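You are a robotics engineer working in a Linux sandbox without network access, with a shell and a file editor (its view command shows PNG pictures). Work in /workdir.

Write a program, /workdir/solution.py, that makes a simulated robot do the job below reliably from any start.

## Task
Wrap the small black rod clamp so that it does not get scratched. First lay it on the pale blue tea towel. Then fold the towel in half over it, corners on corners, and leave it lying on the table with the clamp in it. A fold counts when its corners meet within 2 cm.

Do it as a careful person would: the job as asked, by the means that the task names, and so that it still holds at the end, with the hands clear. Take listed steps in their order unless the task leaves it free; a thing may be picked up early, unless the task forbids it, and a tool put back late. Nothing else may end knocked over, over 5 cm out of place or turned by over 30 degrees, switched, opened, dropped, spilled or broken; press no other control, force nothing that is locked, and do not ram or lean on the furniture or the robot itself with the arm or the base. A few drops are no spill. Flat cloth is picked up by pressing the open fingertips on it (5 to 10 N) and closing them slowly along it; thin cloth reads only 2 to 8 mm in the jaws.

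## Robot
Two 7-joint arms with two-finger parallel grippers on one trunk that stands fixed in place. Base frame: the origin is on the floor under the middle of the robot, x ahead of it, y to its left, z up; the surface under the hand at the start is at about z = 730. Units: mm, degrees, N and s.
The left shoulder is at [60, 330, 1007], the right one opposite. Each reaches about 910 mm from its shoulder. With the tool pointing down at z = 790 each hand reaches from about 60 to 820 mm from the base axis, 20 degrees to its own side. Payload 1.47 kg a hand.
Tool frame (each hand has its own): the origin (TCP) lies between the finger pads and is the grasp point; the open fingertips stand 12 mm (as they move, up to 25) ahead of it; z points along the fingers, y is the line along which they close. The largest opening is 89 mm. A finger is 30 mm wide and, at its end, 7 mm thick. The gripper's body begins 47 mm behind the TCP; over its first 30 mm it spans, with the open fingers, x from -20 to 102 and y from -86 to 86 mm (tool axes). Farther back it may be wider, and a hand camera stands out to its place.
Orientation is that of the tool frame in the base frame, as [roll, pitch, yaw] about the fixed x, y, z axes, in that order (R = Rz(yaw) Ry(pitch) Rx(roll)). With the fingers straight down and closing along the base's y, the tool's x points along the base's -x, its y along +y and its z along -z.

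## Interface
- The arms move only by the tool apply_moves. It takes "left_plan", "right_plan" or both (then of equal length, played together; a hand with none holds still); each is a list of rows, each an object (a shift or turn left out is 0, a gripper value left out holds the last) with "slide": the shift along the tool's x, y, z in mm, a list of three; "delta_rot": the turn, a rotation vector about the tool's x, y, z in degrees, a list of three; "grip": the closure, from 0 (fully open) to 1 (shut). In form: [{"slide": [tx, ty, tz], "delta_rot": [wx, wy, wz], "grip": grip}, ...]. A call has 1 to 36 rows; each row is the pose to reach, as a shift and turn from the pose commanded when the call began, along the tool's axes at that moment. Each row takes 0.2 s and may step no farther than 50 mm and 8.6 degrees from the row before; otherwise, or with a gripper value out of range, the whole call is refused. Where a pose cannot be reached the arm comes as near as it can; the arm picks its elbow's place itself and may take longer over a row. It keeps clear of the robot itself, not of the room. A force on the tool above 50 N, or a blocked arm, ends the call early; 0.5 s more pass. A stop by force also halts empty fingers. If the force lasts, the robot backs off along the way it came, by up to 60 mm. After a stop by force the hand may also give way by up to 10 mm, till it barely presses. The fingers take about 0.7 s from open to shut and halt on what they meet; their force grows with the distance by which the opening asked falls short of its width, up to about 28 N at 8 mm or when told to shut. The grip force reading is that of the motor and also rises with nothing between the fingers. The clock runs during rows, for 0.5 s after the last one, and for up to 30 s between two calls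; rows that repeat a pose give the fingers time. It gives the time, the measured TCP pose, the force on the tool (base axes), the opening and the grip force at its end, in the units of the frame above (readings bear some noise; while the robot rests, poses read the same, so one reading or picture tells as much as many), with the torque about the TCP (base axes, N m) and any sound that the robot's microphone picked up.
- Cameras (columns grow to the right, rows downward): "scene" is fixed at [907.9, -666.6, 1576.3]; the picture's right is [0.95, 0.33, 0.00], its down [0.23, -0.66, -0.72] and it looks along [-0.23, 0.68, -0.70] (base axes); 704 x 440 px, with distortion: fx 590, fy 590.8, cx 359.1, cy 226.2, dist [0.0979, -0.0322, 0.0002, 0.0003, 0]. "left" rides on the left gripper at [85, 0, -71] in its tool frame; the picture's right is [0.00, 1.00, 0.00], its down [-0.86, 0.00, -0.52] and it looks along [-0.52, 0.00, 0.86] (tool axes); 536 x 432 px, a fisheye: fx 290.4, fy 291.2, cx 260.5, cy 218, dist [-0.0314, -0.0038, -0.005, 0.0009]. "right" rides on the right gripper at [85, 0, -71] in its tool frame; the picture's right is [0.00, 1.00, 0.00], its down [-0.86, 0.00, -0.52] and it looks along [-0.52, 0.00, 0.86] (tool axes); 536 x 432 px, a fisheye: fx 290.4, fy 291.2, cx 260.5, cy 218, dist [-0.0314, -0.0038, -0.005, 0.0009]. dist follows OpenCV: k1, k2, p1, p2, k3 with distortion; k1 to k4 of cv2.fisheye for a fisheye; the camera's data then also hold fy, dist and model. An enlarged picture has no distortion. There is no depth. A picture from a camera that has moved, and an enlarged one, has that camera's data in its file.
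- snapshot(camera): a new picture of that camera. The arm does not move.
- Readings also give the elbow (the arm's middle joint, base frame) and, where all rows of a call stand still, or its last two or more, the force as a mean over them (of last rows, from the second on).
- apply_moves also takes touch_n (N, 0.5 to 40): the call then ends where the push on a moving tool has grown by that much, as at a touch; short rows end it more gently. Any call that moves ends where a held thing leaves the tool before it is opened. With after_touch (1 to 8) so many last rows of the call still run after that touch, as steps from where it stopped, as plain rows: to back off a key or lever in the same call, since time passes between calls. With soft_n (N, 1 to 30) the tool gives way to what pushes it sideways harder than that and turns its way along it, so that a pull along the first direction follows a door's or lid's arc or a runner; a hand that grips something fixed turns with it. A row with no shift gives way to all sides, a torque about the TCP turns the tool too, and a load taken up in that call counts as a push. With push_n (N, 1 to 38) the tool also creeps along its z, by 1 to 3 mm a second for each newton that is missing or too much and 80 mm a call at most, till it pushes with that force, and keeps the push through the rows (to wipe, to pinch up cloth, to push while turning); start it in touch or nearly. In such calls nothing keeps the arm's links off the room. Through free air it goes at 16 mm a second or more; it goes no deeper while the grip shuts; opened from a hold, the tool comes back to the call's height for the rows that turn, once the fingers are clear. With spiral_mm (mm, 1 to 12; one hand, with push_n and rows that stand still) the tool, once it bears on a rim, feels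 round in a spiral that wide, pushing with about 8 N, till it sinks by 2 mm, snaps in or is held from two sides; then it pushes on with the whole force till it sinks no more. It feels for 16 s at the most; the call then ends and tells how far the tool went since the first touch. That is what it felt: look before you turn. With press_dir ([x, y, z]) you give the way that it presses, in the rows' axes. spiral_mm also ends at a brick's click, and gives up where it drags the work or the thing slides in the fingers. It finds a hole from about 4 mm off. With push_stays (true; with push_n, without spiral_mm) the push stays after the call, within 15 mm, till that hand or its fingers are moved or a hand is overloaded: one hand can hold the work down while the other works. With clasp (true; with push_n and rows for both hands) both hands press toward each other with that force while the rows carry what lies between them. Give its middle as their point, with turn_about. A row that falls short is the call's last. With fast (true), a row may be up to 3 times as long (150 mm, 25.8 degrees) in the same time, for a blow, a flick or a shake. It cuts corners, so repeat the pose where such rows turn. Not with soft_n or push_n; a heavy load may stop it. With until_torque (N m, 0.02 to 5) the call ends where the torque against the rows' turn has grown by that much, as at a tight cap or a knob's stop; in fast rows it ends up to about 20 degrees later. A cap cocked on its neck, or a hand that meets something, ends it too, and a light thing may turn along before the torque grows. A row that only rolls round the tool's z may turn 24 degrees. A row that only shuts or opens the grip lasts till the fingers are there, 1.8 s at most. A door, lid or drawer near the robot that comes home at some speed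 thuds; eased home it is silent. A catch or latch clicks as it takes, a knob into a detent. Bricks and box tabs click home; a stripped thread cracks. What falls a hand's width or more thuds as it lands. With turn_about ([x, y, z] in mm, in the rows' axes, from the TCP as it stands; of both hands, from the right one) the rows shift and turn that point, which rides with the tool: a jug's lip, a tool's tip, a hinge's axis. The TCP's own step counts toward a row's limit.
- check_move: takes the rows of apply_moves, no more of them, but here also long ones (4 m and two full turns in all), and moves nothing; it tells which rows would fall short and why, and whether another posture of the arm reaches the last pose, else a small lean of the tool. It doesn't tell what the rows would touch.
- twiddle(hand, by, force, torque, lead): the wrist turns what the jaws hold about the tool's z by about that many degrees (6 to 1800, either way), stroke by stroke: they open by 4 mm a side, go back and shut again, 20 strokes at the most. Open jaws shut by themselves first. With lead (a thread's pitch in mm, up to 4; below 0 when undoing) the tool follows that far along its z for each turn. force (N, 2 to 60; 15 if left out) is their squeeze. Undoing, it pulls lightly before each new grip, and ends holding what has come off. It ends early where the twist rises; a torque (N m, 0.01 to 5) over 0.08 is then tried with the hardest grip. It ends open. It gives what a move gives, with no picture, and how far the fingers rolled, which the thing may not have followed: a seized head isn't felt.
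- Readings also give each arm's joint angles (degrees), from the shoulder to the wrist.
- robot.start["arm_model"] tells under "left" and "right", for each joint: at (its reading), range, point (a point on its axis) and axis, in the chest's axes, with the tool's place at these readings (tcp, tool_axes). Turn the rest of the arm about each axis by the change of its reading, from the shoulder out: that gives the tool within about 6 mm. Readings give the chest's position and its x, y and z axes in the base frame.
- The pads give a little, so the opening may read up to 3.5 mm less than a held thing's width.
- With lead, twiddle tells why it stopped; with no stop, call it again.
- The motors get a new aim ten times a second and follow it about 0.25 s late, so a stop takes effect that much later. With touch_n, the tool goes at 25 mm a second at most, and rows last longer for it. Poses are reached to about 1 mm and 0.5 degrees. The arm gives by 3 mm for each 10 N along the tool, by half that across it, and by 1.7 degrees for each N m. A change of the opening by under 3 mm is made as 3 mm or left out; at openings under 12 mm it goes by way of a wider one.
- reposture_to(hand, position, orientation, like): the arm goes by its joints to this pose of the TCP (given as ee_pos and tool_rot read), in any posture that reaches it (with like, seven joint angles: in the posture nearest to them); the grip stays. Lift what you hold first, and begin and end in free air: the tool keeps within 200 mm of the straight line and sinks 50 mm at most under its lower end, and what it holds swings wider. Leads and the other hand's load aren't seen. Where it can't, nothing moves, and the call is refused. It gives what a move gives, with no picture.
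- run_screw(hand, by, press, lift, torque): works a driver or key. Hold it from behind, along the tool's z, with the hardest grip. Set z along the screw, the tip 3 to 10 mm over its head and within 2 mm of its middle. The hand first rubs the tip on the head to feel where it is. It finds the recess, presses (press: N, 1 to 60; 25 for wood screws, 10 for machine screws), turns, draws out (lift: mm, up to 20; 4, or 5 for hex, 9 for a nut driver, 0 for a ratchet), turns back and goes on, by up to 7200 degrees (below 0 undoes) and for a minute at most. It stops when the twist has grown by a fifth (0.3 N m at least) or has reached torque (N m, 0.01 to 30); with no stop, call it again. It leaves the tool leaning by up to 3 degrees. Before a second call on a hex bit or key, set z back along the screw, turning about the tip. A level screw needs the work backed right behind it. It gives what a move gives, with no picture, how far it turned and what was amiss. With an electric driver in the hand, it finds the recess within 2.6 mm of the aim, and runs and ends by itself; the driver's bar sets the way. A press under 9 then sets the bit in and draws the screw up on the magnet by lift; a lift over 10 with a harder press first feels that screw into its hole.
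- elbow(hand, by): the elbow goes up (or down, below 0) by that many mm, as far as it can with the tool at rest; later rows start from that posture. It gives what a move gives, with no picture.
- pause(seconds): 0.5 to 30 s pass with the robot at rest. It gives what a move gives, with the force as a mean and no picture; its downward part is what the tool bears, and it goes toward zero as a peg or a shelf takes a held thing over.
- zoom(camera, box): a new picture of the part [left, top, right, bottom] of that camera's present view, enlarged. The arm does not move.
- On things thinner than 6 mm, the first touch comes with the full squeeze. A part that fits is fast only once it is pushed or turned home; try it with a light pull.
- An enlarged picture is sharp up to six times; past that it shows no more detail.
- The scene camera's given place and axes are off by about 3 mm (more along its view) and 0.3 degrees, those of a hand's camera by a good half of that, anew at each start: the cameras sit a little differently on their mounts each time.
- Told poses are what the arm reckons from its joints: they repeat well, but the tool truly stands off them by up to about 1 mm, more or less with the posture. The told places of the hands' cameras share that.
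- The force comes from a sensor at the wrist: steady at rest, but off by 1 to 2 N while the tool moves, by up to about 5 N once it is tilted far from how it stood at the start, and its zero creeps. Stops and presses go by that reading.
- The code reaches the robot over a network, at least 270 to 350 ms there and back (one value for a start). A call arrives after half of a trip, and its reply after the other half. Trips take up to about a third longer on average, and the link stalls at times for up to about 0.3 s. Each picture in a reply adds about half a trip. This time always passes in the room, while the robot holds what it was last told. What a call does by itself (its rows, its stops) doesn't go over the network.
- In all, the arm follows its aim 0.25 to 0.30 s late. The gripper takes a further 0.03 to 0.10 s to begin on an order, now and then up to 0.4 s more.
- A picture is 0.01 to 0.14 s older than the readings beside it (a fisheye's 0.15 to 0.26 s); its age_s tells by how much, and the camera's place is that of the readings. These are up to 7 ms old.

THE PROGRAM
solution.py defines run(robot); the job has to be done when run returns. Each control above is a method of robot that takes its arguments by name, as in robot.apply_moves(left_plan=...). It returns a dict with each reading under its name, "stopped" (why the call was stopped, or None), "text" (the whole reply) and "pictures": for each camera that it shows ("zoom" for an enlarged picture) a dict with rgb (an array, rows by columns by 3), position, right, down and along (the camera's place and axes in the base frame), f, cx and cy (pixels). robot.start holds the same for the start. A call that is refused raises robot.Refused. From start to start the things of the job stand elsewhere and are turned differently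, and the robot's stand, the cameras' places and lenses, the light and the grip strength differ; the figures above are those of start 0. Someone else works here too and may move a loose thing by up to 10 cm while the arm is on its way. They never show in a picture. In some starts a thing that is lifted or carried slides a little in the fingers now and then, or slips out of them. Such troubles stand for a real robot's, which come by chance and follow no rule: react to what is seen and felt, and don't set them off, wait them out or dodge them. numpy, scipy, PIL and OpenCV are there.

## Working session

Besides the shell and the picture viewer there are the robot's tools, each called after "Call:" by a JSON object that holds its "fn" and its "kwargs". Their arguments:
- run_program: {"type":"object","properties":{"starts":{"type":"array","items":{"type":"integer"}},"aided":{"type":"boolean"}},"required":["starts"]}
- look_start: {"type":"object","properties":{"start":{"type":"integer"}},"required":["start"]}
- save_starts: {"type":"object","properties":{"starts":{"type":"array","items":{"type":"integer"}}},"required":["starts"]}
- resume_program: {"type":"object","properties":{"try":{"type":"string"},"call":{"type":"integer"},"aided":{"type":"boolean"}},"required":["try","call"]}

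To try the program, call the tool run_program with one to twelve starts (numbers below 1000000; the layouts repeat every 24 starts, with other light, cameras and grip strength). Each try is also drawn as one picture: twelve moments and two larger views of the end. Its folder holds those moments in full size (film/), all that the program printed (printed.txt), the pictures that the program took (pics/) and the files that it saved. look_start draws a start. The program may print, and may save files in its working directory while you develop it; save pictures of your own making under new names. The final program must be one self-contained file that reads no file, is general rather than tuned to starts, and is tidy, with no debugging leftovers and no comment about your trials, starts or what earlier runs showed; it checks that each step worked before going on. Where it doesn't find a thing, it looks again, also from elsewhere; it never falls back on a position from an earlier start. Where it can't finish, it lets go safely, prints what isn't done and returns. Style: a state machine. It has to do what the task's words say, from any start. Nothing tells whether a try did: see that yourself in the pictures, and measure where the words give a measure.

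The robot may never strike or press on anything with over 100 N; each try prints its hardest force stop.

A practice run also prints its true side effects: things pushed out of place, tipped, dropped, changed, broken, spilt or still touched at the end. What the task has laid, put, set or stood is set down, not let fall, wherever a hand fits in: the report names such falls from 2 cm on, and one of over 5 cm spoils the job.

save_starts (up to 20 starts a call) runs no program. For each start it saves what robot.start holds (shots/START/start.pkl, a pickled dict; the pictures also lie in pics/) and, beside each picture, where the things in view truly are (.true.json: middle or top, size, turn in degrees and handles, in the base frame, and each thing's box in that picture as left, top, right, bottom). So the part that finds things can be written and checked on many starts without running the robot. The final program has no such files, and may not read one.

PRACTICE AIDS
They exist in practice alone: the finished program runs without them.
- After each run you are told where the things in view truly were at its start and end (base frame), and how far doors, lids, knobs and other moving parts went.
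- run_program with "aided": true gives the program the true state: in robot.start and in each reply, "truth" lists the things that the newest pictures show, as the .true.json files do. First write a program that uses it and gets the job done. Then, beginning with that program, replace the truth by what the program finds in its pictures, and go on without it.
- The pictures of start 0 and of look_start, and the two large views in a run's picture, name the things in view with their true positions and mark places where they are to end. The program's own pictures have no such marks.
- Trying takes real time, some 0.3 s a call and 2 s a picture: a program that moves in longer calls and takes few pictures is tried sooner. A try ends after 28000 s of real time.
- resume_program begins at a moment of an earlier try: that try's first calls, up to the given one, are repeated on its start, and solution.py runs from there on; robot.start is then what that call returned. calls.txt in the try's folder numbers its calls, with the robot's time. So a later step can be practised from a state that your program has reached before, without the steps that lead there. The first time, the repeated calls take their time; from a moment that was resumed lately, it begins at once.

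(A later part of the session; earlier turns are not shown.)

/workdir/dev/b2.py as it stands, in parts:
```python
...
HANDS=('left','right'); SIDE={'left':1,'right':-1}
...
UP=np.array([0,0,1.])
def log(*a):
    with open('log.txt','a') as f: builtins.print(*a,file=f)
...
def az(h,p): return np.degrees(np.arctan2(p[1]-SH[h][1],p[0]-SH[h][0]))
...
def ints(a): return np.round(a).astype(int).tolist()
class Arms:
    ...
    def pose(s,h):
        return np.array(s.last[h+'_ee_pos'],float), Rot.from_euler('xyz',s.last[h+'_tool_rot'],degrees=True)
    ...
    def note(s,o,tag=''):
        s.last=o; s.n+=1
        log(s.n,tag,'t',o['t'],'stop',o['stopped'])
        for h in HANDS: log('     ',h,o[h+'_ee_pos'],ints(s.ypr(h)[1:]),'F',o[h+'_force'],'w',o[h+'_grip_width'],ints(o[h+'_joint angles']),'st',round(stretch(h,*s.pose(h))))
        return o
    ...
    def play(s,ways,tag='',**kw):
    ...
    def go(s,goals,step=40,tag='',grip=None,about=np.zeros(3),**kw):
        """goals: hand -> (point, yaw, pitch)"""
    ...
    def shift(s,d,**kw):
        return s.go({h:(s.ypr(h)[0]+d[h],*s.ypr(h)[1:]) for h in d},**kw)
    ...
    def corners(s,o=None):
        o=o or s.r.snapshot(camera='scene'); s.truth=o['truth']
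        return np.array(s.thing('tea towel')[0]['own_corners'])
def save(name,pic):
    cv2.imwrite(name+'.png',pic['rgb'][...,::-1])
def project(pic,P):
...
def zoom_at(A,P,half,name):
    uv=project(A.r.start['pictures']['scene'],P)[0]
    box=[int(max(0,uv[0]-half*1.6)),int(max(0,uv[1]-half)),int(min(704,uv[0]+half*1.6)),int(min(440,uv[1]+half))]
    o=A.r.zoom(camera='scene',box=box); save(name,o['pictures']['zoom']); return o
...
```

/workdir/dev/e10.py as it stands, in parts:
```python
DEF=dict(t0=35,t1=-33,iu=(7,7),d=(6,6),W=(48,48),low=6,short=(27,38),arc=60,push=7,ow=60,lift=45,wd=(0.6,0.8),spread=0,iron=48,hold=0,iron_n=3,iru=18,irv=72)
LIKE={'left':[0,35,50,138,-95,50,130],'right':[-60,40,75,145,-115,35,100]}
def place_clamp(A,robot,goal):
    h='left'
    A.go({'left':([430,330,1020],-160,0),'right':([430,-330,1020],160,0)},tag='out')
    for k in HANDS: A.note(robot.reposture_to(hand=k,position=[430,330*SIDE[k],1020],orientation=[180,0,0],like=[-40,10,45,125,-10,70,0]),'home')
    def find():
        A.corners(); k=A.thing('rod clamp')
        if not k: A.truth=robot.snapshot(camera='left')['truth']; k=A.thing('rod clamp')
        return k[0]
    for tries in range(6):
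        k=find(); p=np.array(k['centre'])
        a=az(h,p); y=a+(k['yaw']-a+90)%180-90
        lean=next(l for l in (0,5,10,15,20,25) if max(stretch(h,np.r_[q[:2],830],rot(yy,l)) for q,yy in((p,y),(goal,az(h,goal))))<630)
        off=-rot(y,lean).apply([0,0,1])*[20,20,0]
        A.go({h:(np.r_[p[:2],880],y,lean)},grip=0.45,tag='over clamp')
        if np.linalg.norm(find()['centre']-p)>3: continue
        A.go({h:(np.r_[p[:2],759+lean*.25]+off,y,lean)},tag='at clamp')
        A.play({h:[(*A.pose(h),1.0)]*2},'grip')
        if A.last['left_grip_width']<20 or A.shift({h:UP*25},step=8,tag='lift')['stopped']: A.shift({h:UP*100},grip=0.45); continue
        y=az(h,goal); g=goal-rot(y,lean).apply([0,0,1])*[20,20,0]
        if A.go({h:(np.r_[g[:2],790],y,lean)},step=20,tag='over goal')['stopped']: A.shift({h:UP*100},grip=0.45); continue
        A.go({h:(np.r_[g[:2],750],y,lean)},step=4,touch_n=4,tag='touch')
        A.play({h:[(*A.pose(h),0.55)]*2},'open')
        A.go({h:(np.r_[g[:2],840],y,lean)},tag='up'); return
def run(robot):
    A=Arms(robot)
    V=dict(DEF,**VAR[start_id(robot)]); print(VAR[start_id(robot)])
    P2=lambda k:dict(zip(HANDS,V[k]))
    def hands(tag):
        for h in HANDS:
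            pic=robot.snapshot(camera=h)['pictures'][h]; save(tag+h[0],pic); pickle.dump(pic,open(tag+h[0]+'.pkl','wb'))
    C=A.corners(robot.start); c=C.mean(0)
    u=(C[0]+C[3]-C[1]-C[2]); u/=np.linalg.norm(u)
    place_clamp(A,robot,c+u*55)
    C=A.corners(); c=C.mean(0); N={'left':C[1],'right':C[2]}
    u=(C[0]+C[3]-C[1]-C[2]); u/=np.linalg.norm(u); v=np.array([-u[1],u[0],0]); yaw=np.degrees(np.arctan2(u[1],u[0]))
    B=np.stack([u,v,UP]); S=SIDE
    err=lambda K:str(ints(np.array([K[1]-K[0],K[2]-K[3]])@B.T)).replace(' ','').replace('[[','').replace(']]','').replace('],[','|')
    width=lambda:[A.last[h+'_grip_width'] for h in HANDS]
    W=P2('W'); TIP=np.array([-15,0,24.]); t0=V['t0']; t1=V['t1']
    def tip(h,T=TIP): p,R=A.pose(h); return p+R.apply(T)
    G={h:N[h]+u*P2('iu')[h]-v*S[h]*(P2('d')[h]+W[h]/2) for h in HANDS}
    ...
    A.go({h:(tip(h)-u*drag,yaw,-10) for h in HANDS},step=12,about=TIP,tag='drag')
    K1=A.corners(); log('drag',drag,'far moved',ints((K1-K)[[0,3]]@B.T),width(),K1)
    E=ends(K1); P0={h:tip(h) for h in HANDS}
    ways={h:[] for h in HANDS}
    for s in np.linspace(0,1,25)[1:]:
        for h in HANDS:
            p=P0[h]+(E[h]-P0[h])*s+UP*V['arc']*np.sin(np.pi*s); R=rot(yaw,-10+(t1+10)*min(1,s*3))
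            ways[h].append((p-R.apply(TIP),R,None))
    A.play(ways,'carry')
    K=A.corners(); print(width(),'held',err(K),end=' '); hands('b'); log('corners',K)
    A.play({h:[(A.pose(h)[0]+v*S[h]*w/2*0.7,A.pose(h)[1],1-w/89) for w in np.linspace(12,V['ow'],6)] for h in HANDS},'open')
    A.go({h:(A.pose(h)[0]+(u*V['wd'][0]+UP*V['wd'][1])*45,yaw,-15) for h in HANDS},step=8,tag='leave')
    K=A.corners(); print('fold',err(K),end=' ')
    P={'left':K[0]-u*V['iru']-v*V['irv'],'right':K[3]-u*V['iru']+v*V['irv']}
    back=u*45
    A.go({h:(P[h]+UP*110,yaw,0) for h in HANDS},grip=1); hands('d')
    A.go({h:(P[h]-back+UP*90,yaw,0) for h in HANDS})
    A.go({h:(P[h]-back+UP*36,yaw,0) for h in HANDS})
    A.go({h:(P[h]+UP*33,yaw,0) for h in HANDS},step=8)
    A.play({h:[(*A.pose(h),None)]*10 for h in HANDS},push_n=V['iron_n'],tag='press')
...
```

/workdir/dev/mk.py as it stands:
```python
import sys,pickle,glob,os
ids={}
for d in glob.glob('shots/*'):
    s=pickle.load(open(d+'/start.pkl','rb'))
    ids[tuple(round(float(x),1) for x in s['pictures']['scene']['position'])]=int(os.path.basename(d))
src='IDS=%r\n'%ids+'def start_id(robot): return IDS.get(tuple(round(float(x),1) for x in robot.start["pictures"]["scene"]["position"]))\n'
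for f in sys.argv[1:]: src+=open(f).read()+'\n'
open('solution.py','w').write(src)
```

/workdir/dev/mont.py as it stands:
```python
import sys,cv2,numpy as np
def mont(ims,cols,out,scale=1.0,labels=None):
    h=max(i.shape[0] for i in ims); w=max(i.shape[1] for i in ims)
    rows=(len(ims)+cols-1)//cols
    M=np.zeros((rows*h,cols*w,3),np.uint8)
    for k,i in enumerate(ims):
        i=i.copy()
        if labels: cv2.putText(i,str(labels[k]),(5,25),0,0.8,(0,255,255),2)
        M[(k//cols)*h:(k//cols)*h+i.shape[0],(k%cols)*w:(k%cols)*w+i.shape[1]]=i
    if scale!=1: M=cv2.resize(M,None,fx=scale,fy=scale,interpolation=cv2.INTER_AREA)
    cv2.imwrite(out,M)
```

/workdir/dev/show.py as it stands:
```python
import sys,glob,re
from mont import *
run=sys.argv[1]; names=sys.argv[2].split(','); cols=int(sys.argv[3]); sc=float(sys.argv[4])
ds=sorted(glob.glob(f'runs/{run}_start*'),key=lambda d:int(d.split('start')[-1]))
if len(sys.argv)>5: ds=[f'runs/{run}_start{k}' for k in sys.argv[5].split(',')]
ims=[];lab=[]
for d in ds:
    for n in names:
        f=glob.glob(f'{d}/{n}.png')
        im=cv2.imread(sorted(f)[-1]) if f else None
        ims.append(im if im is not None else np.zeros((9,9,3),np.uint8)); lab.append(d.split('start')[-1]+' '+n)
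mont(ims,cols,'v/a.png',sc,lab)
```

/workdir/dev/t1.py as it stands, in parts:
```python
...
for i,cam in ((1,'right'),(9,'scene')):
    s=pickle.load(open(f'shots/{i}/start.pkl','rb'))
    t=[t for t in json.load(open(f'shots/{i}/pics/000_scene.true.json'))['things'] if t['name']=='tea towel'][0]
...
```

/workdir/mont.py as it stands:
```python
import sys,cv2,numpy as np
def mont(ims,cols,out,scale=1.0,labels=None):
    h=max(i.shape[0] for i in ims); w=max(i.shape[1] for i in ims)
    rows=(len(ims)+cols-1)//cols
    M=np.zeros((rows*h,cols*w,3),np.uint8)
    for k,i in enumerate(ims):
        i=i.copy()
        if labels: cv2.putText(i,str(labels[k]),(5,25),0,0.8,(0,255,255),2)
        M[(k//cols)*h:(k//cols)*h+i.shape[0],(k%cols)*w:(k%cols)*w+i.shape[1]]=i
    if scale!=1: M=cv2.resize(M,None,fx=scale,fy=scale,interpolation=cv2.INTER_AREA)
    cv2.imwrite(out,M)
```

View /workdir/v/a.png

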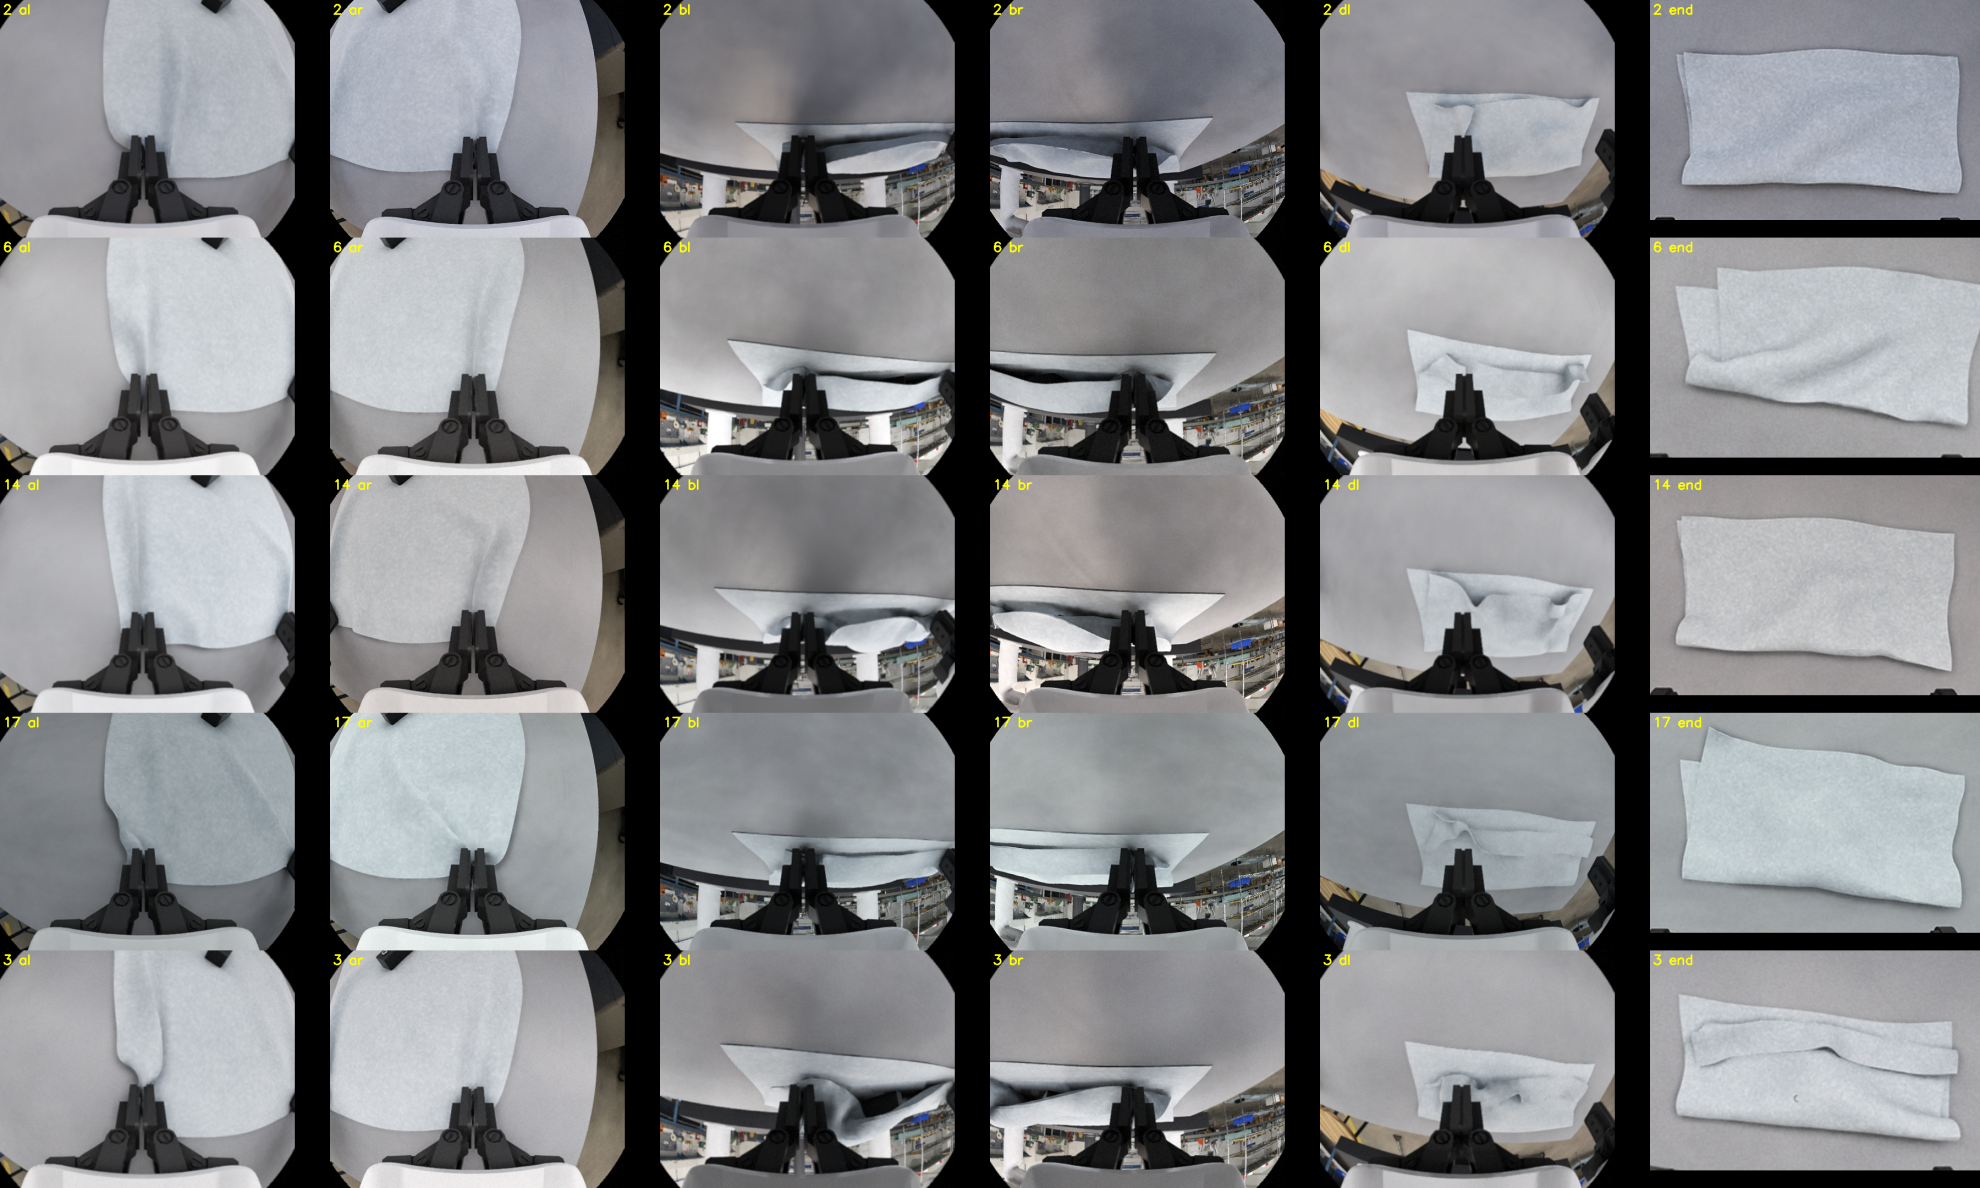

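```bash
cd /workdir && python3 - <<'EOF'
s=open('dev/e10.py').read()
s=s.replace("def place_clamp(A,robot,goal):","def place_clamp(A,robot,goal,gy):")
s=s.replace("(goal,az(h,goal))))<630)","(goal,gy)))<635)").replace("y=az(h,goal); g=","y=gy; g=")
s=s.replace("place_clamp(A,robot,c+u*55)","place_clamp(A,robot,c+u*V['cu'],np.degrees(np.arctan2(u[1],u[0]))-90)")
s=s.replace("DEF=dict(t0=35,t1=-33,iu=(7,7),d=(6,6),","DEF=dict(cu=25,t0=43,t1=-32,iu=(8,8),d=(20,20),").replace("spread=0,","spread=-10,").replace("short=(27,38)","short=(30,35)")
s=s.replace("log('corners',K)\n    A.play({h:[(A.pose(h)[0]+v*S[h]*w/2*0.7","log('corners',K); print('pull',ints(((K-K1)@u)[[0,3]]),end=' ')\n    A.play({h:[(A.pose(h)[0]+v*S[h]*w/2*0.7")
open('dev/e10.py','w').write(s)
EOF
cat > dev/var.py <<'EOF'
VAR={2:dict(),4:dict(),6:dict(),0:dict(spread=0),3:dict(spread=-20),12:dict(d=(6,6),short=(27,38)),14:dict(d=(26,26)),17:dict(short=(15,20))}
EOF
python3 dev/mk.py dev/b2.py dev/var.py dev/e10.py
```

```text
(no output)
```

Call:
{"fn": "run_program", "kwargs": {"starts": [2,4,6,0,3,12,14,17], "aided": true}}

```text
start 2: the program ran to its end; ended at 93 s after 51 calls; force stops 0; side effects: none; picture: runs/015_start2/film.png
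truly, at the start (base frame, mm): rod clamp middle [347.0, 319.0, 742.0], turned 28.0 degrees; tea towel middle [549.0, -51.0, 731.0], its own corners [[678.0, 129.0, 731.0], [380.0, 79.0, 731.0], [425.0, -222.0, 731.0], [723.0, -171.0, 731.0]], 100% lying open; tea table top top [665.0, 300.0, 730.0], turned -90.0 degrees; mug middle [470.0, 369.0, 777.0], turned -140.0 degrees; mug middle [650.0, 439.0, 777.0], turned -100.0 degrees; mug middle [500.0, 539.0, 777.0], turned 180.0 degrees
truly, at the end (base frame, mm): tea towel middle [523.0, -52.0, 736.0], its own corners [[573.0, 114.0, 731.0], [573.0, 100.0, 733.0], [601.0, -190.0, 746.0], [608.0, -187.0, 731.0]], 49% lying open; tea table top top [665.0, 300.0, 730.0], turned -90.0 degrees; mug middle [470.0, 369.0, 777.0], turned -140.0 degrees; mug middle [500.0, 539.0, 777.0], turned 180.0 degrees; mug middle [650.0, 439.0, 777.0], turned -100.0 degrees; flask cup middle [850.0, 400.0, 962.0], turned -90.0 degrees; vacuum flask middle [850.0, 400.0, 856.0], turned -90.0 degrees
{}
[2.8, 2.8] held -66,-64,23|-60,72,25 pull [15, 3] fold 2,-43,12|-5,29,16 iron 1,-11,2|-4,0,14 END -2,-14,2|-7,-2,15 slid -3

start 4: the program ran to its end; ended at 103 s after 57 calls; force stops 0; side effects: none; picture: runs/015_start4/film.png
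truly, at the start (base frame, mm): rod clamp middle [352.0, 212.0, 742.0], turned 81.0 degrees; tea towel middle [549.0, -101.0, 731.0], its own corners [[678.0, 79.0, 731.0], [380.0, 29.0, 731.0], [425.0, -272.0, 731.0], [723.0, -221.0, 731.0]], 100% lying open; tea table top top [665.0, 250.0, 730.0], turned -90.0 degrees; mug middle [525.0, 280.0, 777.0], turned -140.0 degrees; mug middle [556.0, 450.0, 777.0], turned 180.0 degrees; mug middle [706.0, 350.0, 777.0], turned -100.0 degrees; flask cup middle [850.0, 350.0, 962.0], turned -90.0 degrees; vacuum flask middle [850.0, 350.0, 856.0], turned -90.0 degrees
truly, at the end (base frame, mm): tea towel middle [515.0, -108.0, 736.0], its own corners [[543.0, 67.0, 731.0], [555.0, 46.0, 731.0], [617.0, -243.0, 731.0], [604.0, -230.0, 731.0]], 50% lying open; tea table top top [665.0, 250.0, 730.0], turned -90.0 degrees; mug middle [525.0, 280.0, 777.0], turned -140.0 degrees; mug middle [556.0, 450.0, 777.0], turned 180.0 degrees; mug middle [706.0, 350.0, 777.0], turned -100.0 degrees; flask cup middle [850.0, 350.0, 962.0], turned -90.0 degrees; vacuum flask middle [850.0, 350.0, 856.0], turned -90.0 degrees
{}
[2.7, 2.7] held -58,-65,23|-76,62,29 pull [7, 19] fold 9,-51,7|-6,31,28 iron 3,-14,2|20,-1,5 END 8,-23,0|11,-15,0 slid -2

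start 6: the program ran to its end; ended at 90 s after 51 calls; force stops 0; side effects: none; picture: runs/015_start6/film.png
truly, at the start (base frame, mm): rod clamp middle [436.0, 205.0, 742.0], turned 155.0 degrees; tea towel middle [549.0, -1.0, 731.0], its own corners [[678.0, 179.0, 731.0], [380.0, 129.0, 731.0], [425.0, -172.0, 731.0], [723.0, -121.0, 731.0]], 100% lying open; tea table top top [665.0, 350.0, 730.0], turned -90.0 degrees; mug middle [569.0, 380.0, 777.0], turned -140.0 degrees; mug middle [599.0, 550.0, 777.0], turned 180.0 degrees; mug middle [749.0, 450.0, 777.0], turned -100.0 degrees; flask cup middle [850.0, 450.0, 962.0], turned -90.0 degrees; vacuum flask middle [850.0, 450.0, 856.0], turned -90.0 degrees
truly, at the end (base frame, mm): tea towel middle [505.0, -7.0, 735.0], its own corners [[544.0, 159.0, 731.0], [543.0, 156.0, 738.0], [606.0, -133.0, 732.0], [594.0, -138.0, 731.0]], 50% lying open; tea table top top [665.0, 350.0, 730.0], turned -90.0 degrees; mug middle [569.0, 380.0, 777.0], turned -140.0 degrees; mug middle [599.0, 550.0, 777.0], turned 180.0 degrees; mug middle [749.0, 450.0, 777.0], turned -100.0 degrees; flask cup middle [850.0, 450.0, 962.0], turned -90.0 degrees; vacuum flask middle [850.0, 450.0, 856.0], turned -90.0 degrees
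{}
[2.5, 2.8] held -57,-63,25|-57,55,27 pull [9, 10] fold -14,-40,29|-2,35,19 iron -4,5,8|19,9,5 END -1,-3,7|13,3,1 slid -4

start 0: the program ran to its end; ended at 91 s after 51 calls; force stops 0; side effects: none; picture: runs/015_start0/film.png
truly, at the start (base frame, mm): rod clamp middle [397.0, -37.0, 742.0], turned -14.0 degrees; tea towel middle [599.0, -51.0, 731.0], its own corners [[728.0, 129.0, 731.0], [430.0, 79.0, 731.0], [475.0, -222.0, 731.0], [773.0, -171.0, 731.0]], 100% lying open; tea table top top [715.0, 300.0, 730.0], turned -90.0 degrees; mug middle [443.0, 330.0, 777.0], turned -140.0 degrees; mug middle [623.0, 400.0, 777.0], turned -100.0 degrees; flask cup middle [900.0, 400.0, 962.0], turned -90.0 degrees; vacuum flask middle [900.0, 400.0, 856.0], turned -90.0 degrees; mug middle [473.0, 500.0, 777.0], turned 180.0 degrees
truly, at the end (base frame, mm): tea towel middle [543.0, -59.0, 735.0], its own corners [[594.0, 105.0, 731.0], [593.0, 97.0, 733.0], [642.0, -192.0, 731.0], [621.0, -197.0, 731.0]], 52% lying open; tea table top top [715.0, 300.0, 730.0], turned -90.0 degrees; mug middle [443.0, 330.0, 777.0], turned -140.0 degrees; mug middle [473.0, 500.0, 777.0], turned 180.0 degrees; mug middle [623.0, 400.0, 777.0], turned -100.0 degrees
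{'spread': 0}
[2.9, 2.3] held -63,-66,22|-67,59,27 pull [11, 13] fold -3,-44,2|12,42,14 iron -2,-9,3|24,1,1 END -2,-8,2|22,1,0 slid -7

start 3: the program ran to its end; ended at 98 s after 51 calls; force stops 0; side effects: none; picture: runs/015_start3/film.png
truly, at the start (base frame, mm): rod clamp middle [763.0, 228.0, 742.0], turned 135.0 degrees; tea towel middle [649.0, -1.0, 731.0], its own corners [[778.0, 179.0, 731.0], [480.0, 129.0, 731.0], [525.0, -172.0, 731.0], [823.0, -121.0, 731.0]], 100% lying open; tea table top top [765.0, 350.0, 730.0], turned -90.0 degrees; mug middle [506.0, 380.0, 777.0], turned -140.0 degrees; mug middle [686.0, 450.0, 777.0], turned -100.0 degrees; mug middle [536.0, 550.0, 777.0], turned 180.0 degrees
truly, at the end (base frame, mm): tea towel middle [505.0, -14.0, 736.0], its own corners [[545.0, 152.0, 731.0], [548.0, 141.0, 732.0], [579.0, -72.0, 744.0], [603.0, -146.0, 731.0]], 49% lying open; tea table top top [765.0, 350.0, 730.0], turned -90.0 degrees; mug middle [506.0, 380.0, 777.0], turned -140.0 degrees; mug middle [536.0, 550.0, 777.0], turned 180.0 degrees; mug middle [686.0, 450.0, 777.0], turned -100.0 degrees
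{'spread': -20}
[2.9, 2.4] held -59,-66,25|-64,61,26 pull [11, 12] fold 7,-52,5|-25,84,40 iron 5,-11,2|-11,77,12 END 1,-11,1|-11,77,13 slid 2

start 12: the program ran to its end; ended at 97 s after 51 calls; force stops 0; side effects: none; picture: runs/015_start12/film.png
truly, at the start (base frame, mm): rod clamp middle [564.0, 238.0, 742.0], turned -7.0 degrees; tea towel middle [599.0, -51.0, 731.0], its own corners [[728.0, 129.0, 731.0], [430.0, 79.0, 731.0], [475.0, -222.0, 731.0], [773.0, -171.0, 731.0]], 100% lying open; tea table top top [715.0, 300.0, 730.0], turned -90.0 degrees; mug middle [431.0, 330.0, 777.0], turned -140.0 degrees; mug middle [461.0, 500.0, 777.0], turned 180.0 degrees; mug middle [612.0, 400.0, 777.0], turned -100.0 degrees
truly, at the end (base frame, mm): tea towel middle [522.0, -59.0, 735.0], its own corners [[570.0, 113.0, 731.0], [568.0, 94.0, 742.0], [601.0, -198.0, 736.0], [617.0, -187.0, 731.0]], 52% lying open; tea table top top [715.0, 300.0, 730.0], turned -90.0 degrees; mug middle [431.0, 330.0, 777.0], turned -140.0 degrees; mug middle [461.0, 500.0, 777.0], turned 180.0 degrees; mug middle [612.0, 400.0, 777.0], turned -100.0 degrees
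{'d': (6, 6), 'short': (27, 38)}
[2.3, 2.0] held -41,-43,21|-47,59,28 pull [10, 6] fold -8,-42,19|-8,25,10 iron -6,-14,1|-20,-11,6 END -5,-18,11|-18,-8,5 slid 0

start 14: the program ran to its end; ended at 93 s after 51 calls; force stops 0; side effects: none; picture: runs/015_start14/film.png
truly, at the start (base frame, mm): rod clamp middle [370.0, 155.0, 742.0], turned -110.0 degrees; tea towel middle [599.0, -51.0, 731.0], its own corners [[728.0, 129.0, 731.0], [430.0, 79.0, 731.0], [475.0, -222.0, 731.0], [773.0, -171.0, 731.0]], 100% lying open; tea table top top [715.0, 300.0, 730.0], turned -90.0 degrees; mug middle [562.0, 330.0, 777.0], turned -140.0 degrees
truly, at the end (base frame, mm): tea towel middle [520.0, -66.0, 735.0], its own corners [[558.0, 105.0, 731.0], [561.0, 89.0, 734.0], [614.0, -196.0, 740.0], [608.0, -193.0, 731.0]], 49% lying open; tea table top top [715.0, 300.0, 730.0], turned -90.0 degrees; mug middle [562.0, 330.0, 777.0], turned -140.0 degrees; mug middle [592.0, 500.0, 777.0], turned 180.0 degrees; mug middle [743.0, 400.0, 777.0], turned -100.0 degrees
{'d': (26, 26)}
[2.4, 2.9] held -33,-44,26|-67,54,35 pull [2, 0] fold -2,-46,13|20,31,4 iron -3,-8,1|12,7,0 END 0,-16,3|5,-4,9 slid -9

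start 17: the program ran to its end; ended at 98 s after 51 calls; force stops 0; side effects: none; picture: runs/015_start17/film.png
truly, at the start (base frame, mm): rod clamp middle [441.0, 254.0, 742.0], turned 114.0 degrees; tea towel middle [599.0, -51.0, 731.0], its own corners [[728.0, 129.0, 731.0], [430.0, 79.0, 731.0], [475.0, -222.0, 731.0], [773.0, -171.0, 731.0]], 100% lying open; tea table top top [715.0, 300.0, 730.0], turned -90.0 degrees; mug middle [520.0, 447.0, 777.0], turned -140.0 degrees; water cooler cold paddle middle [835.0, -595.0, 801.0], turned to -0.0 degrees (shut 0.0, open 22.0)
truly, at the end (base frame, mm): tea towel middle [513.0, -71.0, 735.0], its own corners [[563.0, 94.0, 731.0], [570.0, 75.0, 742.0], [587.0, -216.0, 731.0], [593.0, -207.0, 731.0]], 50% lying open; tea table top top [715.0, 300.0, 730.0], turned -90.0 degrees; mug middle [520.0, 447.0, 777.0], turned -140.0 degrees; mug middle [550.0, 617.0, 777.0], turned 180.0 degrees; mug middle [700.0, 517.0, 777.0], turned -100.0 degrees
truly, parts that move: water cooler cold paddle turns from 0 (shut) to 22 (open) degrees: -0 at the start, -0 to -0 on the way, -0 at the end
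{'short': (15, 20)}
[2.3, 2.0] held -56,-77,27|-29,64,38 pull [19, 10] fold -64,-69,36|0,28,7 iron -21,-22,2|-8,-11,2 END 4,-20,11|-7,-8,0 slid -1
```

```bash
cd /workdir && python3 - <<'EOF'
import pickle,cv2,numpy as np,re,sys
from mont import mont
ims=[];lab=[]
for k in (2,4,6,0,3,14):
    for n in ('dl','dr','el','er'):
        im=cv2.imread(f'runs/015_start{k}/{n}.png'); x=130 if n[1]=='l' else 150
        im=im[120:300,x:x+250]; g=im.astype(float); lo,hi=np.percentile(g[g.mean(2)>70],[1,99.8]); im=np.clip((g-lo)/(hi-lo)*230+20,0,255).astype(np.uint8)
        ims.append(cv2.resize(im,None,fx=1.3,fy=1.3,interpolation=cv2.INTER_CUBIC)); lab.append(f'{k}{n}')
mont(ims,4,'v/a.png',1,lab)
EOF
```

```text
(no output)
```

View /workdir/v/a.png

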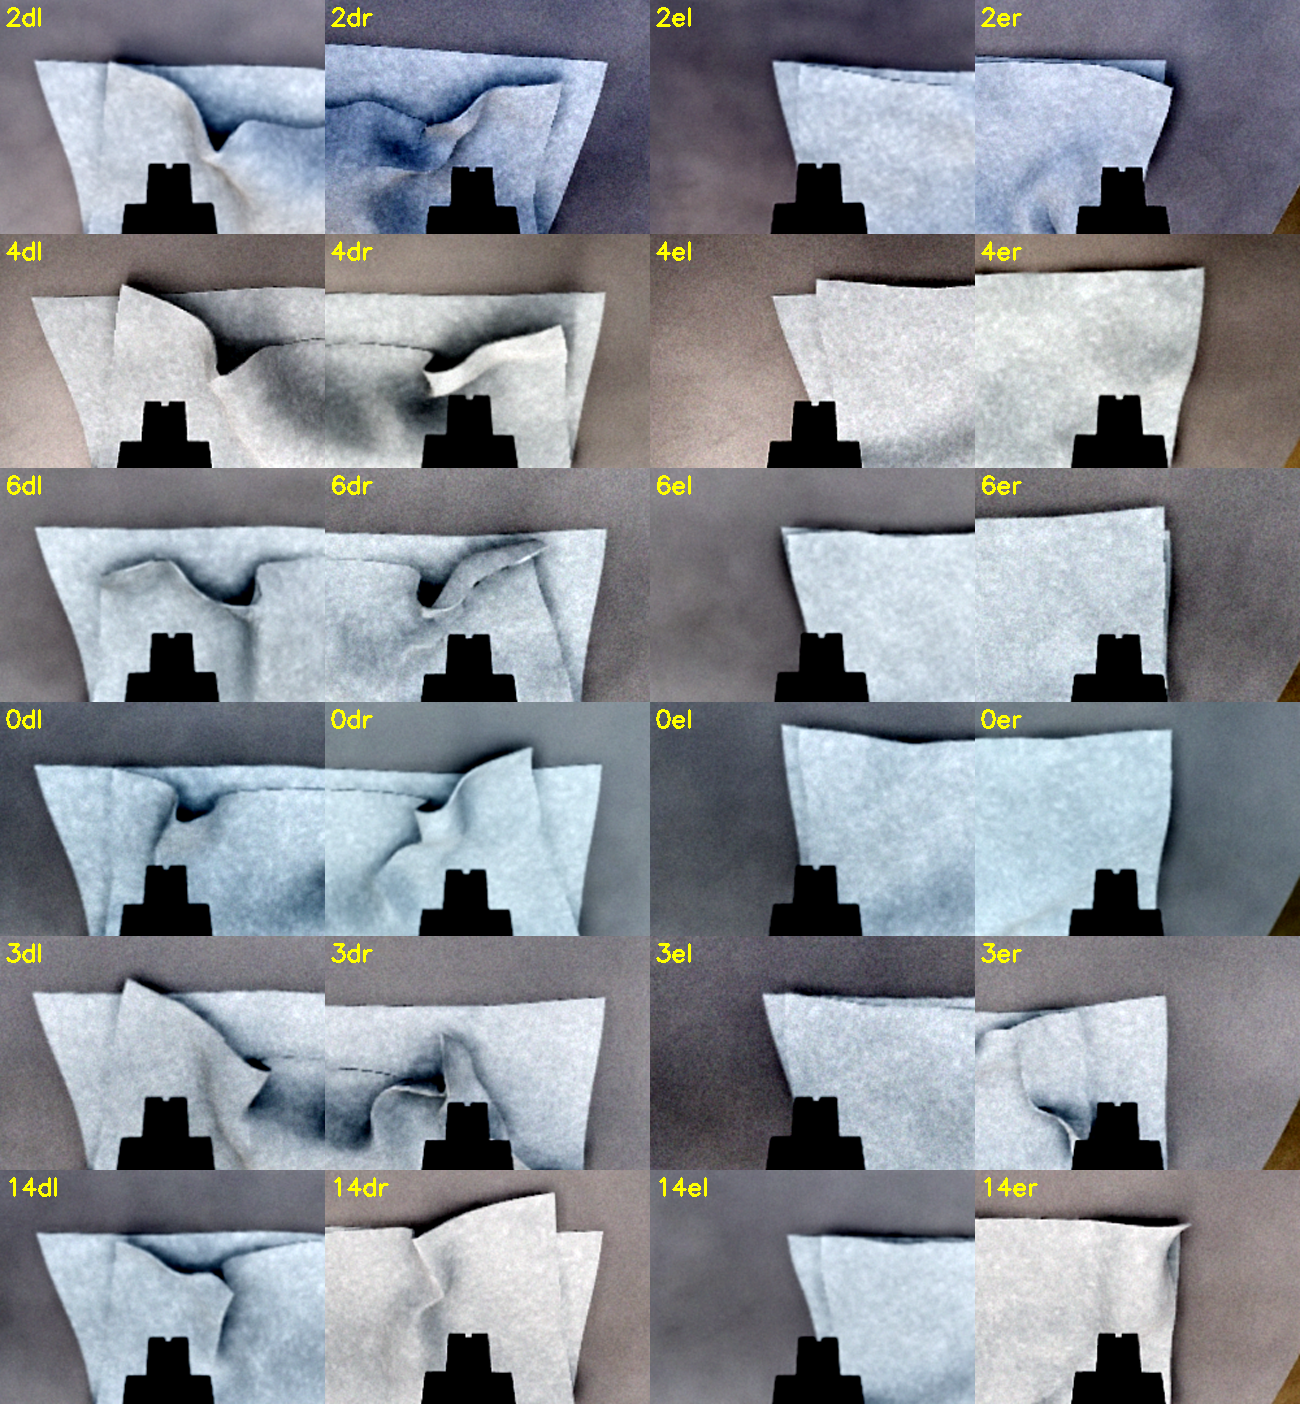

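```bash
cd /workdir && tail -4 runs/012_start6/calls.txt; cat > dev/e9.py <<'EOF'
def run(robot):
    A=Arms(robot); S=SIDE
    K=A.corners(); v=K[0]-K[3]; v/=np.linalg.norm(v); u=np.array([v[1],-v[0],0]); B=np.stack([u,v,UP]); yaw=np.degrees(np.arctan2(u[1],u[0]))
    def rep(tag):
        k=A.corners(); print(tag,str(ints(np.array([k[1]-k[0],k[2]-k[3]])@B.T)).replace(' ',''),'bot',str(ints((k-K)[[0,3]]@B[:2].T)).replace(' ',''),[A.last[h+'_force'][2] for h in HANDS]); return k
    def view(tag):
        k=A.corners(); F={'left':k[0],'right':k[3]}
        A.go({h:(F[h]-u*140+v*S[h]*40+UP*70,yaw+S[h]*90,-15) for h in HANDS},grip=0)
        for h in HANDS:
            pic=robot.snapshot(camera=h)['pictures'][h]; uv=project(pic,F[h]-u*140)[0]
            save(tag+h[0],robot.zoom(camera=h,box=ints([uv[0]-110,uv[1]-50,uv[0]+110,uv[1]+80]))['pictures']['zoom'])
    for h in HANDS: A.note(robot.reposture_to(hand=h,position=[430,230*SIDE[h],950],orientation=[180,0,0],like=[-10,10,35,125,-10,70,30]),'home')
    rep('start'); view('v')
    P={'left':K[0]-u*115-v*30,'right':K[3]-u*115+v*30}
    A.go({h:(P[h]+UP*80,yaw,0) for h in P},grip=1); A.go({h:(P[h]+UP*42,yaw,0) for h in P},step=10); rep('down')
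    for k in range(3):
        A.shift({h:-u*9-UP*4 for h in P},step=3); rep('stroke')
    A.play({h:[(*A.pose(h),None)]*8 for h in P},push_n=6); rep('press')
    A.shift({h:UP*50 for h in HANDS}); rep('up'); view('w')
EOF
python3 dev/mk.py dev/b2.py dev/e9.py
```

```text
42 76.7 s snapshot
43 79.2 s apply_moves
44 79.5 s zoom
45 80.2 s snapshot
```

Call:
{"fn": "resume_program", "kwargs": {"try": "012_start6", "call": 43, "aided": true}}

```text
start 6: the program ran to its end; ended at 116 s after 29 calls; force stops 0; side effects: none; picture: runs/016_start6/film.png
truly, at the start (base frame, mm): rod clamp middle [436.0, 205.0, 742.0], turned 155.0 degrees; tea towel middle [549.0, -1.0, 731.0], its own corners [[678.0, 179.0, 731.0], [380.0, 129.0, 731.0], [425.0, -172.0, 731.0], [723.0, -121.0, 731.0]], 100% lying open; tea table top top [665.0, 350.0, 730.0], turned -90.0 degrees; mug middle [569.0, 380.0, 777.0], turned -140.0 degrees; mug middle [599.0, 550.0, 777.0], turned 180.0 degrees; mug middle [749.0, 450.0, 777.0], turned -100.0 degrees; flask cup middle [850.0, 450.0, 962.0], turned -90.0 degrees; vacuum flask middle [850.0, 450.0, 856.0], turned -90.0 degrees
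truly, at the end (base frame, mm): tea towel middle [426.0, -18.0, 735.0], its own corners [[452.0, 151.0, 731.0], [451.0, 141.0, 743.0], [525.0, -146.0, 734.0], [512.0, -146.0, 731.0]], 50% lying open; tea table top top [665.0, 350.0, 730.0], turned -90.0 degrees; mug middle [569.0, 380.0, 777.0], turned -140.0 degrees
start [[-4,-8,12],[20,-1,3]] bot [[0,0],[0,0]] [-0.3, -0.3]
down [[-4,-8,12],[19,0,3]] bot [[0,0],[0,0]] [0.2, -0.4]
stroke [[-4,-8,12],[13,1,3]] bot [[-4,1],[-1,0]] [0.1, 0.1]
stroke [[-4,-9,12],[12,-2,3]] bot [[-10,1],[-14,1]] [0.2, 0.0]
stroke [[-3,-10,12],[14,-2,3]] bot [[-20,3],[-18,1]] [0.4, -0.2]
press [[-3,-10,12],[12,-2,3]] bot [[-21,3],[-16,2]] [8.2, 7.5]
up [[-3,-10,12],[13,-2,3]] bot [[-20,3],[-16,3]] [-0.1, -0.5]
```

```bash
cd /workdir && python3 dev/show.py 016 vl,vr,wl,wr 2 1
```

```text
(no output)
```

View /workdir/v/a.png

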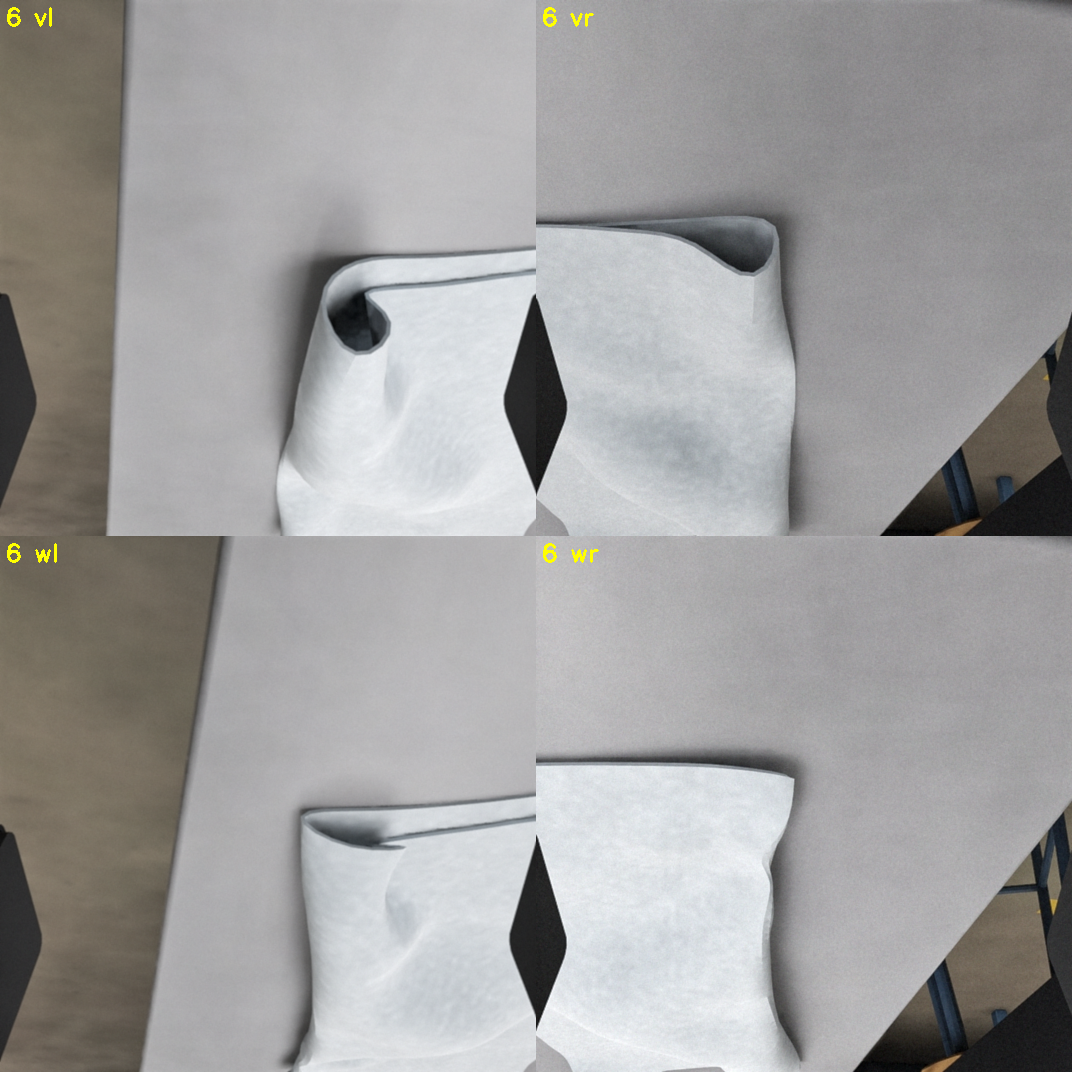

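```bash
cd /workdir && python3 - <<'EOF'
import pickle,numpy as np
for i in range(40):
    p=pickle.load(open(f'shots/{i}/start.pkl','rb'))['pictures']['scene']['position']; print(i,np.round(p).astype(int).tolist(),end='; ')
s=open('dev/e10.py').read()
s=s.replace("    A.play(ways,'carry')\n","""    def film(tag):
        if V['film']:
            cam=robot.start['pictures']['scene']['position']; q=(K1[0] if cam[1]>0 else K1[3])-u*110+UP*40
            zoom_at(A,q,60000/np.linalg.norm(q-cam),tag)
    if V['film']:
        for i in range(0,24,4): A.play({h:ways[h][i:i+4] for h in HANDS},'carry'); film('f%d'%(i//4))
    else: A.play(ways,'carry')
""")
s=s.replace("for h in HANDS},'open')\n    A.go({h:(A.pose(h)[0]+(u*V","for h in HANDS},'open'); film('f6')\n    A.go({h:(A.pose(h)[0]+(u*V")
s=s.replace("step=8,tag='leave')","step=8,tag='leave'); film('f7')").replace("DEF=dict(","DEF=dict(film=0,")
open('dev/e10.py','w').write(s)
EOF
cat > dev/var.py <<'EOF'
VAR={6:dict(film=1,spread=0,d=(6,6),cu=60,short=(40,40)),0:dict(film=1,spread=0,cu=60,short=(40,40)),4:dict(film=1,spread=0,cu=60,d=(6,6),short=(40,40),arc=25)}
EOF
python3 dev/mk.py dev/b2.py dev/var.py dev/e10.py
```

```text
0 [908, -667, 1576]; 1 [924, 1480, 1805]; 2 [906, -366, 1854]; 3 [1074, -368, 1782]; 4 [1032, 953, 1771]; 5 [1055, 1159, 2155]; 6 [909, -704, 1993]; 7 [1038, -340, 1819]; 8 [951, 1560, 1839]; 9 [818, -424, 1802]; 10 [431, 1171, 1636]; 11 [1117, 919, 1838]; 12 [968, -405, 1815]; 13 [976, -441, 1789]; 14 [1095, 984, 1784]; 15 [484, 1222, 1598]; 16 [352, 1131, 1725]; 17 [981, -568, 1658]; 18 [1012, 1260, 1494]; 19 [1146, 1112, 1659]; 20 [1042, 1121, 1608]; 21 [862, 998, 1838]; 22 [891, -806, 1905]; 23 [784, 1318, 1526]; 24 [1072, -365, 1806]; 25 [1081, -869, 1882]; 26 [1046, -549, 1622]; 27 [996, 1013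, 1853]; 28 [131, 1209, 1504]; 29 [1066, 1112, 1725]; 30 [398, 1204, 1727]; 31 [1156, 926, 1843]; 32 [1066, 987, 1831]; 33 [304, 1657, 1675]; 34 [1029, -499, 1776]; 35 [1033, 1228, 2100]; 36 [1082, 1219, 1536]; 37 [837, -468, 1811]; 38 [410, -1037, 1709]; 39 [1039, -411, 1819]; 
```

Call:
{"fn": "run_program", "kwargs": {"starts": [6,0,4], "aided": true}}

```text
start 6: the program ran to its end; ended at 100 s after 64 calls; force stops 0; side effects: none; picture: runs/017_start6/film.png
truly, at the start (base frame, mm): rod clamp middle [436.0, 205.0, 742.0], turned 155.0 degrees; tea towel middle [549.0, -1.0, 731.0], its own corners [[678.0, 179.0, 731.0], [380.0, 129.0, 731.0], [425.0, -172.0, 731.0], [723.0, -121.0, 731.0]], 100% lying open; tea table top top [665.0, 350.0, 730.0], turned -90.0 degrees; mug middle [569.0, 380.0, 777.0], turned -140.0 degrees; mug middle [599.0, 550.0, 777.0], turned 180.0 degrees; mug middle [749.0, 450.0, 777.0], turned -100.0 degrees; flask cup middle [850.0, 450.0, 962.0], turned -90.0 degrees; vacuum flask middle [850.0, 450.0, 856.0], turned -90.0 degrees
truly, at the end (base frame, mm): tea towel middle [506.0, -9.0, 736.0], its own corners [[551.0, 162.0, 731.0], [544.0, 141.0, 742.0], [588.0, -148.0, 736.0], [601.0, -135.0, 731.0]], 51% lying open; tea table top top [665.0, 350.0, 730.0], turned -90.0 degrees; mug middle [569.0, 380.0, 777.0], turned -140.0 degrees; mug middle [599.0, 550.0, 777.0], turned 180.0 degrees; mug middle [749.0, 450.0, 777.0], turned -100.0 degrees; flask cup middle [850.0, 450.0, 962.0], turned -90.0 degrees; vacuum flask middle [850.0, 450.0, 856.0], turned -90.0 degrees
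{'film': 1, 'spread': 0, 'd': (6, 6), 'cu': 60, 'short': (40, 40)}
[2.5, 2.5] held -51,-37,20|-50,47,27 pull [5, 5] fold -24,-49,28|-6,26,14 iron -14,-10,1|-11,-6,3 END -10,-20,11|-15,-11,5 slid -4

start 0: the program ran to its end; ended at 100 s after 64 calls; force stops 0; side effects: none; picture: runs/017_start0/film.png
truly, at the start (base frame, mm): rod clamp middle [397.0, -37.0, 742.0], turned -14.0 degrees; tea towel middle [599.0, -51.0, 731.0], its own corners [[728.0, 129.0, 731.0], [430.0, 79.0, 731.0], [475.0, -222.0, 731.0], [773.0, -171.0, 731.0]], 100% lying open; tea table top top [715.0, 300.0, 730.0], turned -90.0 degrees; mug middle [443.0, 330.0, 777.0], turned -140.0 degrees; mug middle [623.0, 400.0, 777.0], turned -100.0 degrees; flask cup middle [900.0, 400.0, 962.0], turned -90.0 degrees; vacuum flask middle [900.0, 400.0, 856.0], turned -90.0 degrees; mug middle [473.0, 500.0, 777.0], turned 180.0 degrees
truly, at the end (base frame, mm): tea towel middle [537.0, -62.0, 736.0], its own corners [[574.0, 109.0, 731.0], [568.0, 97.0, 733.0], [640.0, -193.0, 732.0], [624.0, -190.0, 731.0]], 50% lying open; tea table top top [715.0, 300.0, 730.0], turned -90.0 degrees; mug middle [443.0, 330.0, 777.0], turned -140.0 degrees; mug middle [473.0, 500.0, 777.0], turned 180.0 degrees; mug middle [623.0, 400.0, 777.0], turned -100.0 degrees
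{'film': 1, 'spread': 0, 'cu': 60, 'short': (40, 40)}
[2.3, 2.3] held -74,-65,23|-69,70,26 pull [13, 8] fold -7,-35,4|-9,14,5 iron -11,-9,1|16,-7,5 END -8,-11,2|15,-6,1 slid -2

start 4: the program ran to its end; ended at 126 s after 86 calls; force stops 0; side effects: none; picture: runs/017_start4/film.png
truly, at the start (base frame, mm): rod clamp middle [352.0, 212.0, 742.0], turned 81.0 degrees; tea towel middle [549.0, -101.0, 731.0], its own corners [[678.0, 79.0, 731.0], [380.0, 29.0, 731.0], [425.0, -272.0, 731.0], [723.0, -221.0, 731.0]], 100% lying open; tea table top top [665.0, 250.0, 730.0], turned -90.0 degrees; mug middle [525.0, 280.0, 777.0], turned -140.0 degrees; mug middle [556.0, 450.0, 777.0], turned 180.0 degrees; mug middle [706.0, 350.0, 777.0], turned -100.0 degrees; flask cup middle [850.0, 350.0, 962.0], turned -90.0 degrees; vacuum flask middle [850.0, 350.0, 856.0], turned -90.0 degrees
truly, at the end (base frame, mm): tea towel middle [527.0, -90.0, 736.0], its own corners [[565.0, 80.0, 731.0], [555.0, 70.0, 740.0], [625.0, -216.0, 735.0], [626.0, -217.0, 731.0]], 52% lying open; tea table top top [665.0, 250.0, 730.0], turned -90.0 degrees; mug middle [525.0, 280.0, 777.0], turned -140.0 degrees; mug middle [556.0, 450.0, 777.0], turned 180.0 degrees; mug middle [706.0, 350.0, 777.0], turned -100.0 degrees; flask cup middle [850.0, 350.0, 962.0], turned -90.0 degrees; vacuum flask middle [850.0, 350.0, 856.0], turned -90.0 degrees
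{'film': 1, 'spread': 0, 'cu': 60, 'd': (6, 6), 'short': (40, 40), 'arc': 25}
STOP over goal stopped in row 6 (left hand): the held thing left the tool; the comman
STOP lift stopped in row 4 (left hand): the held thing left the tool; the comman
STOP lift stopped in row 4 (left hand): the held thing left the tool; the comman
[2.4, 2.1] held -50,-37,21|-53,54,27 pull [8, 7] fold -16,-37,21|-11,33,19 iron -14,-4,1|1,-1,3 END -12,-8,9|-1,1,4 slid -2
```

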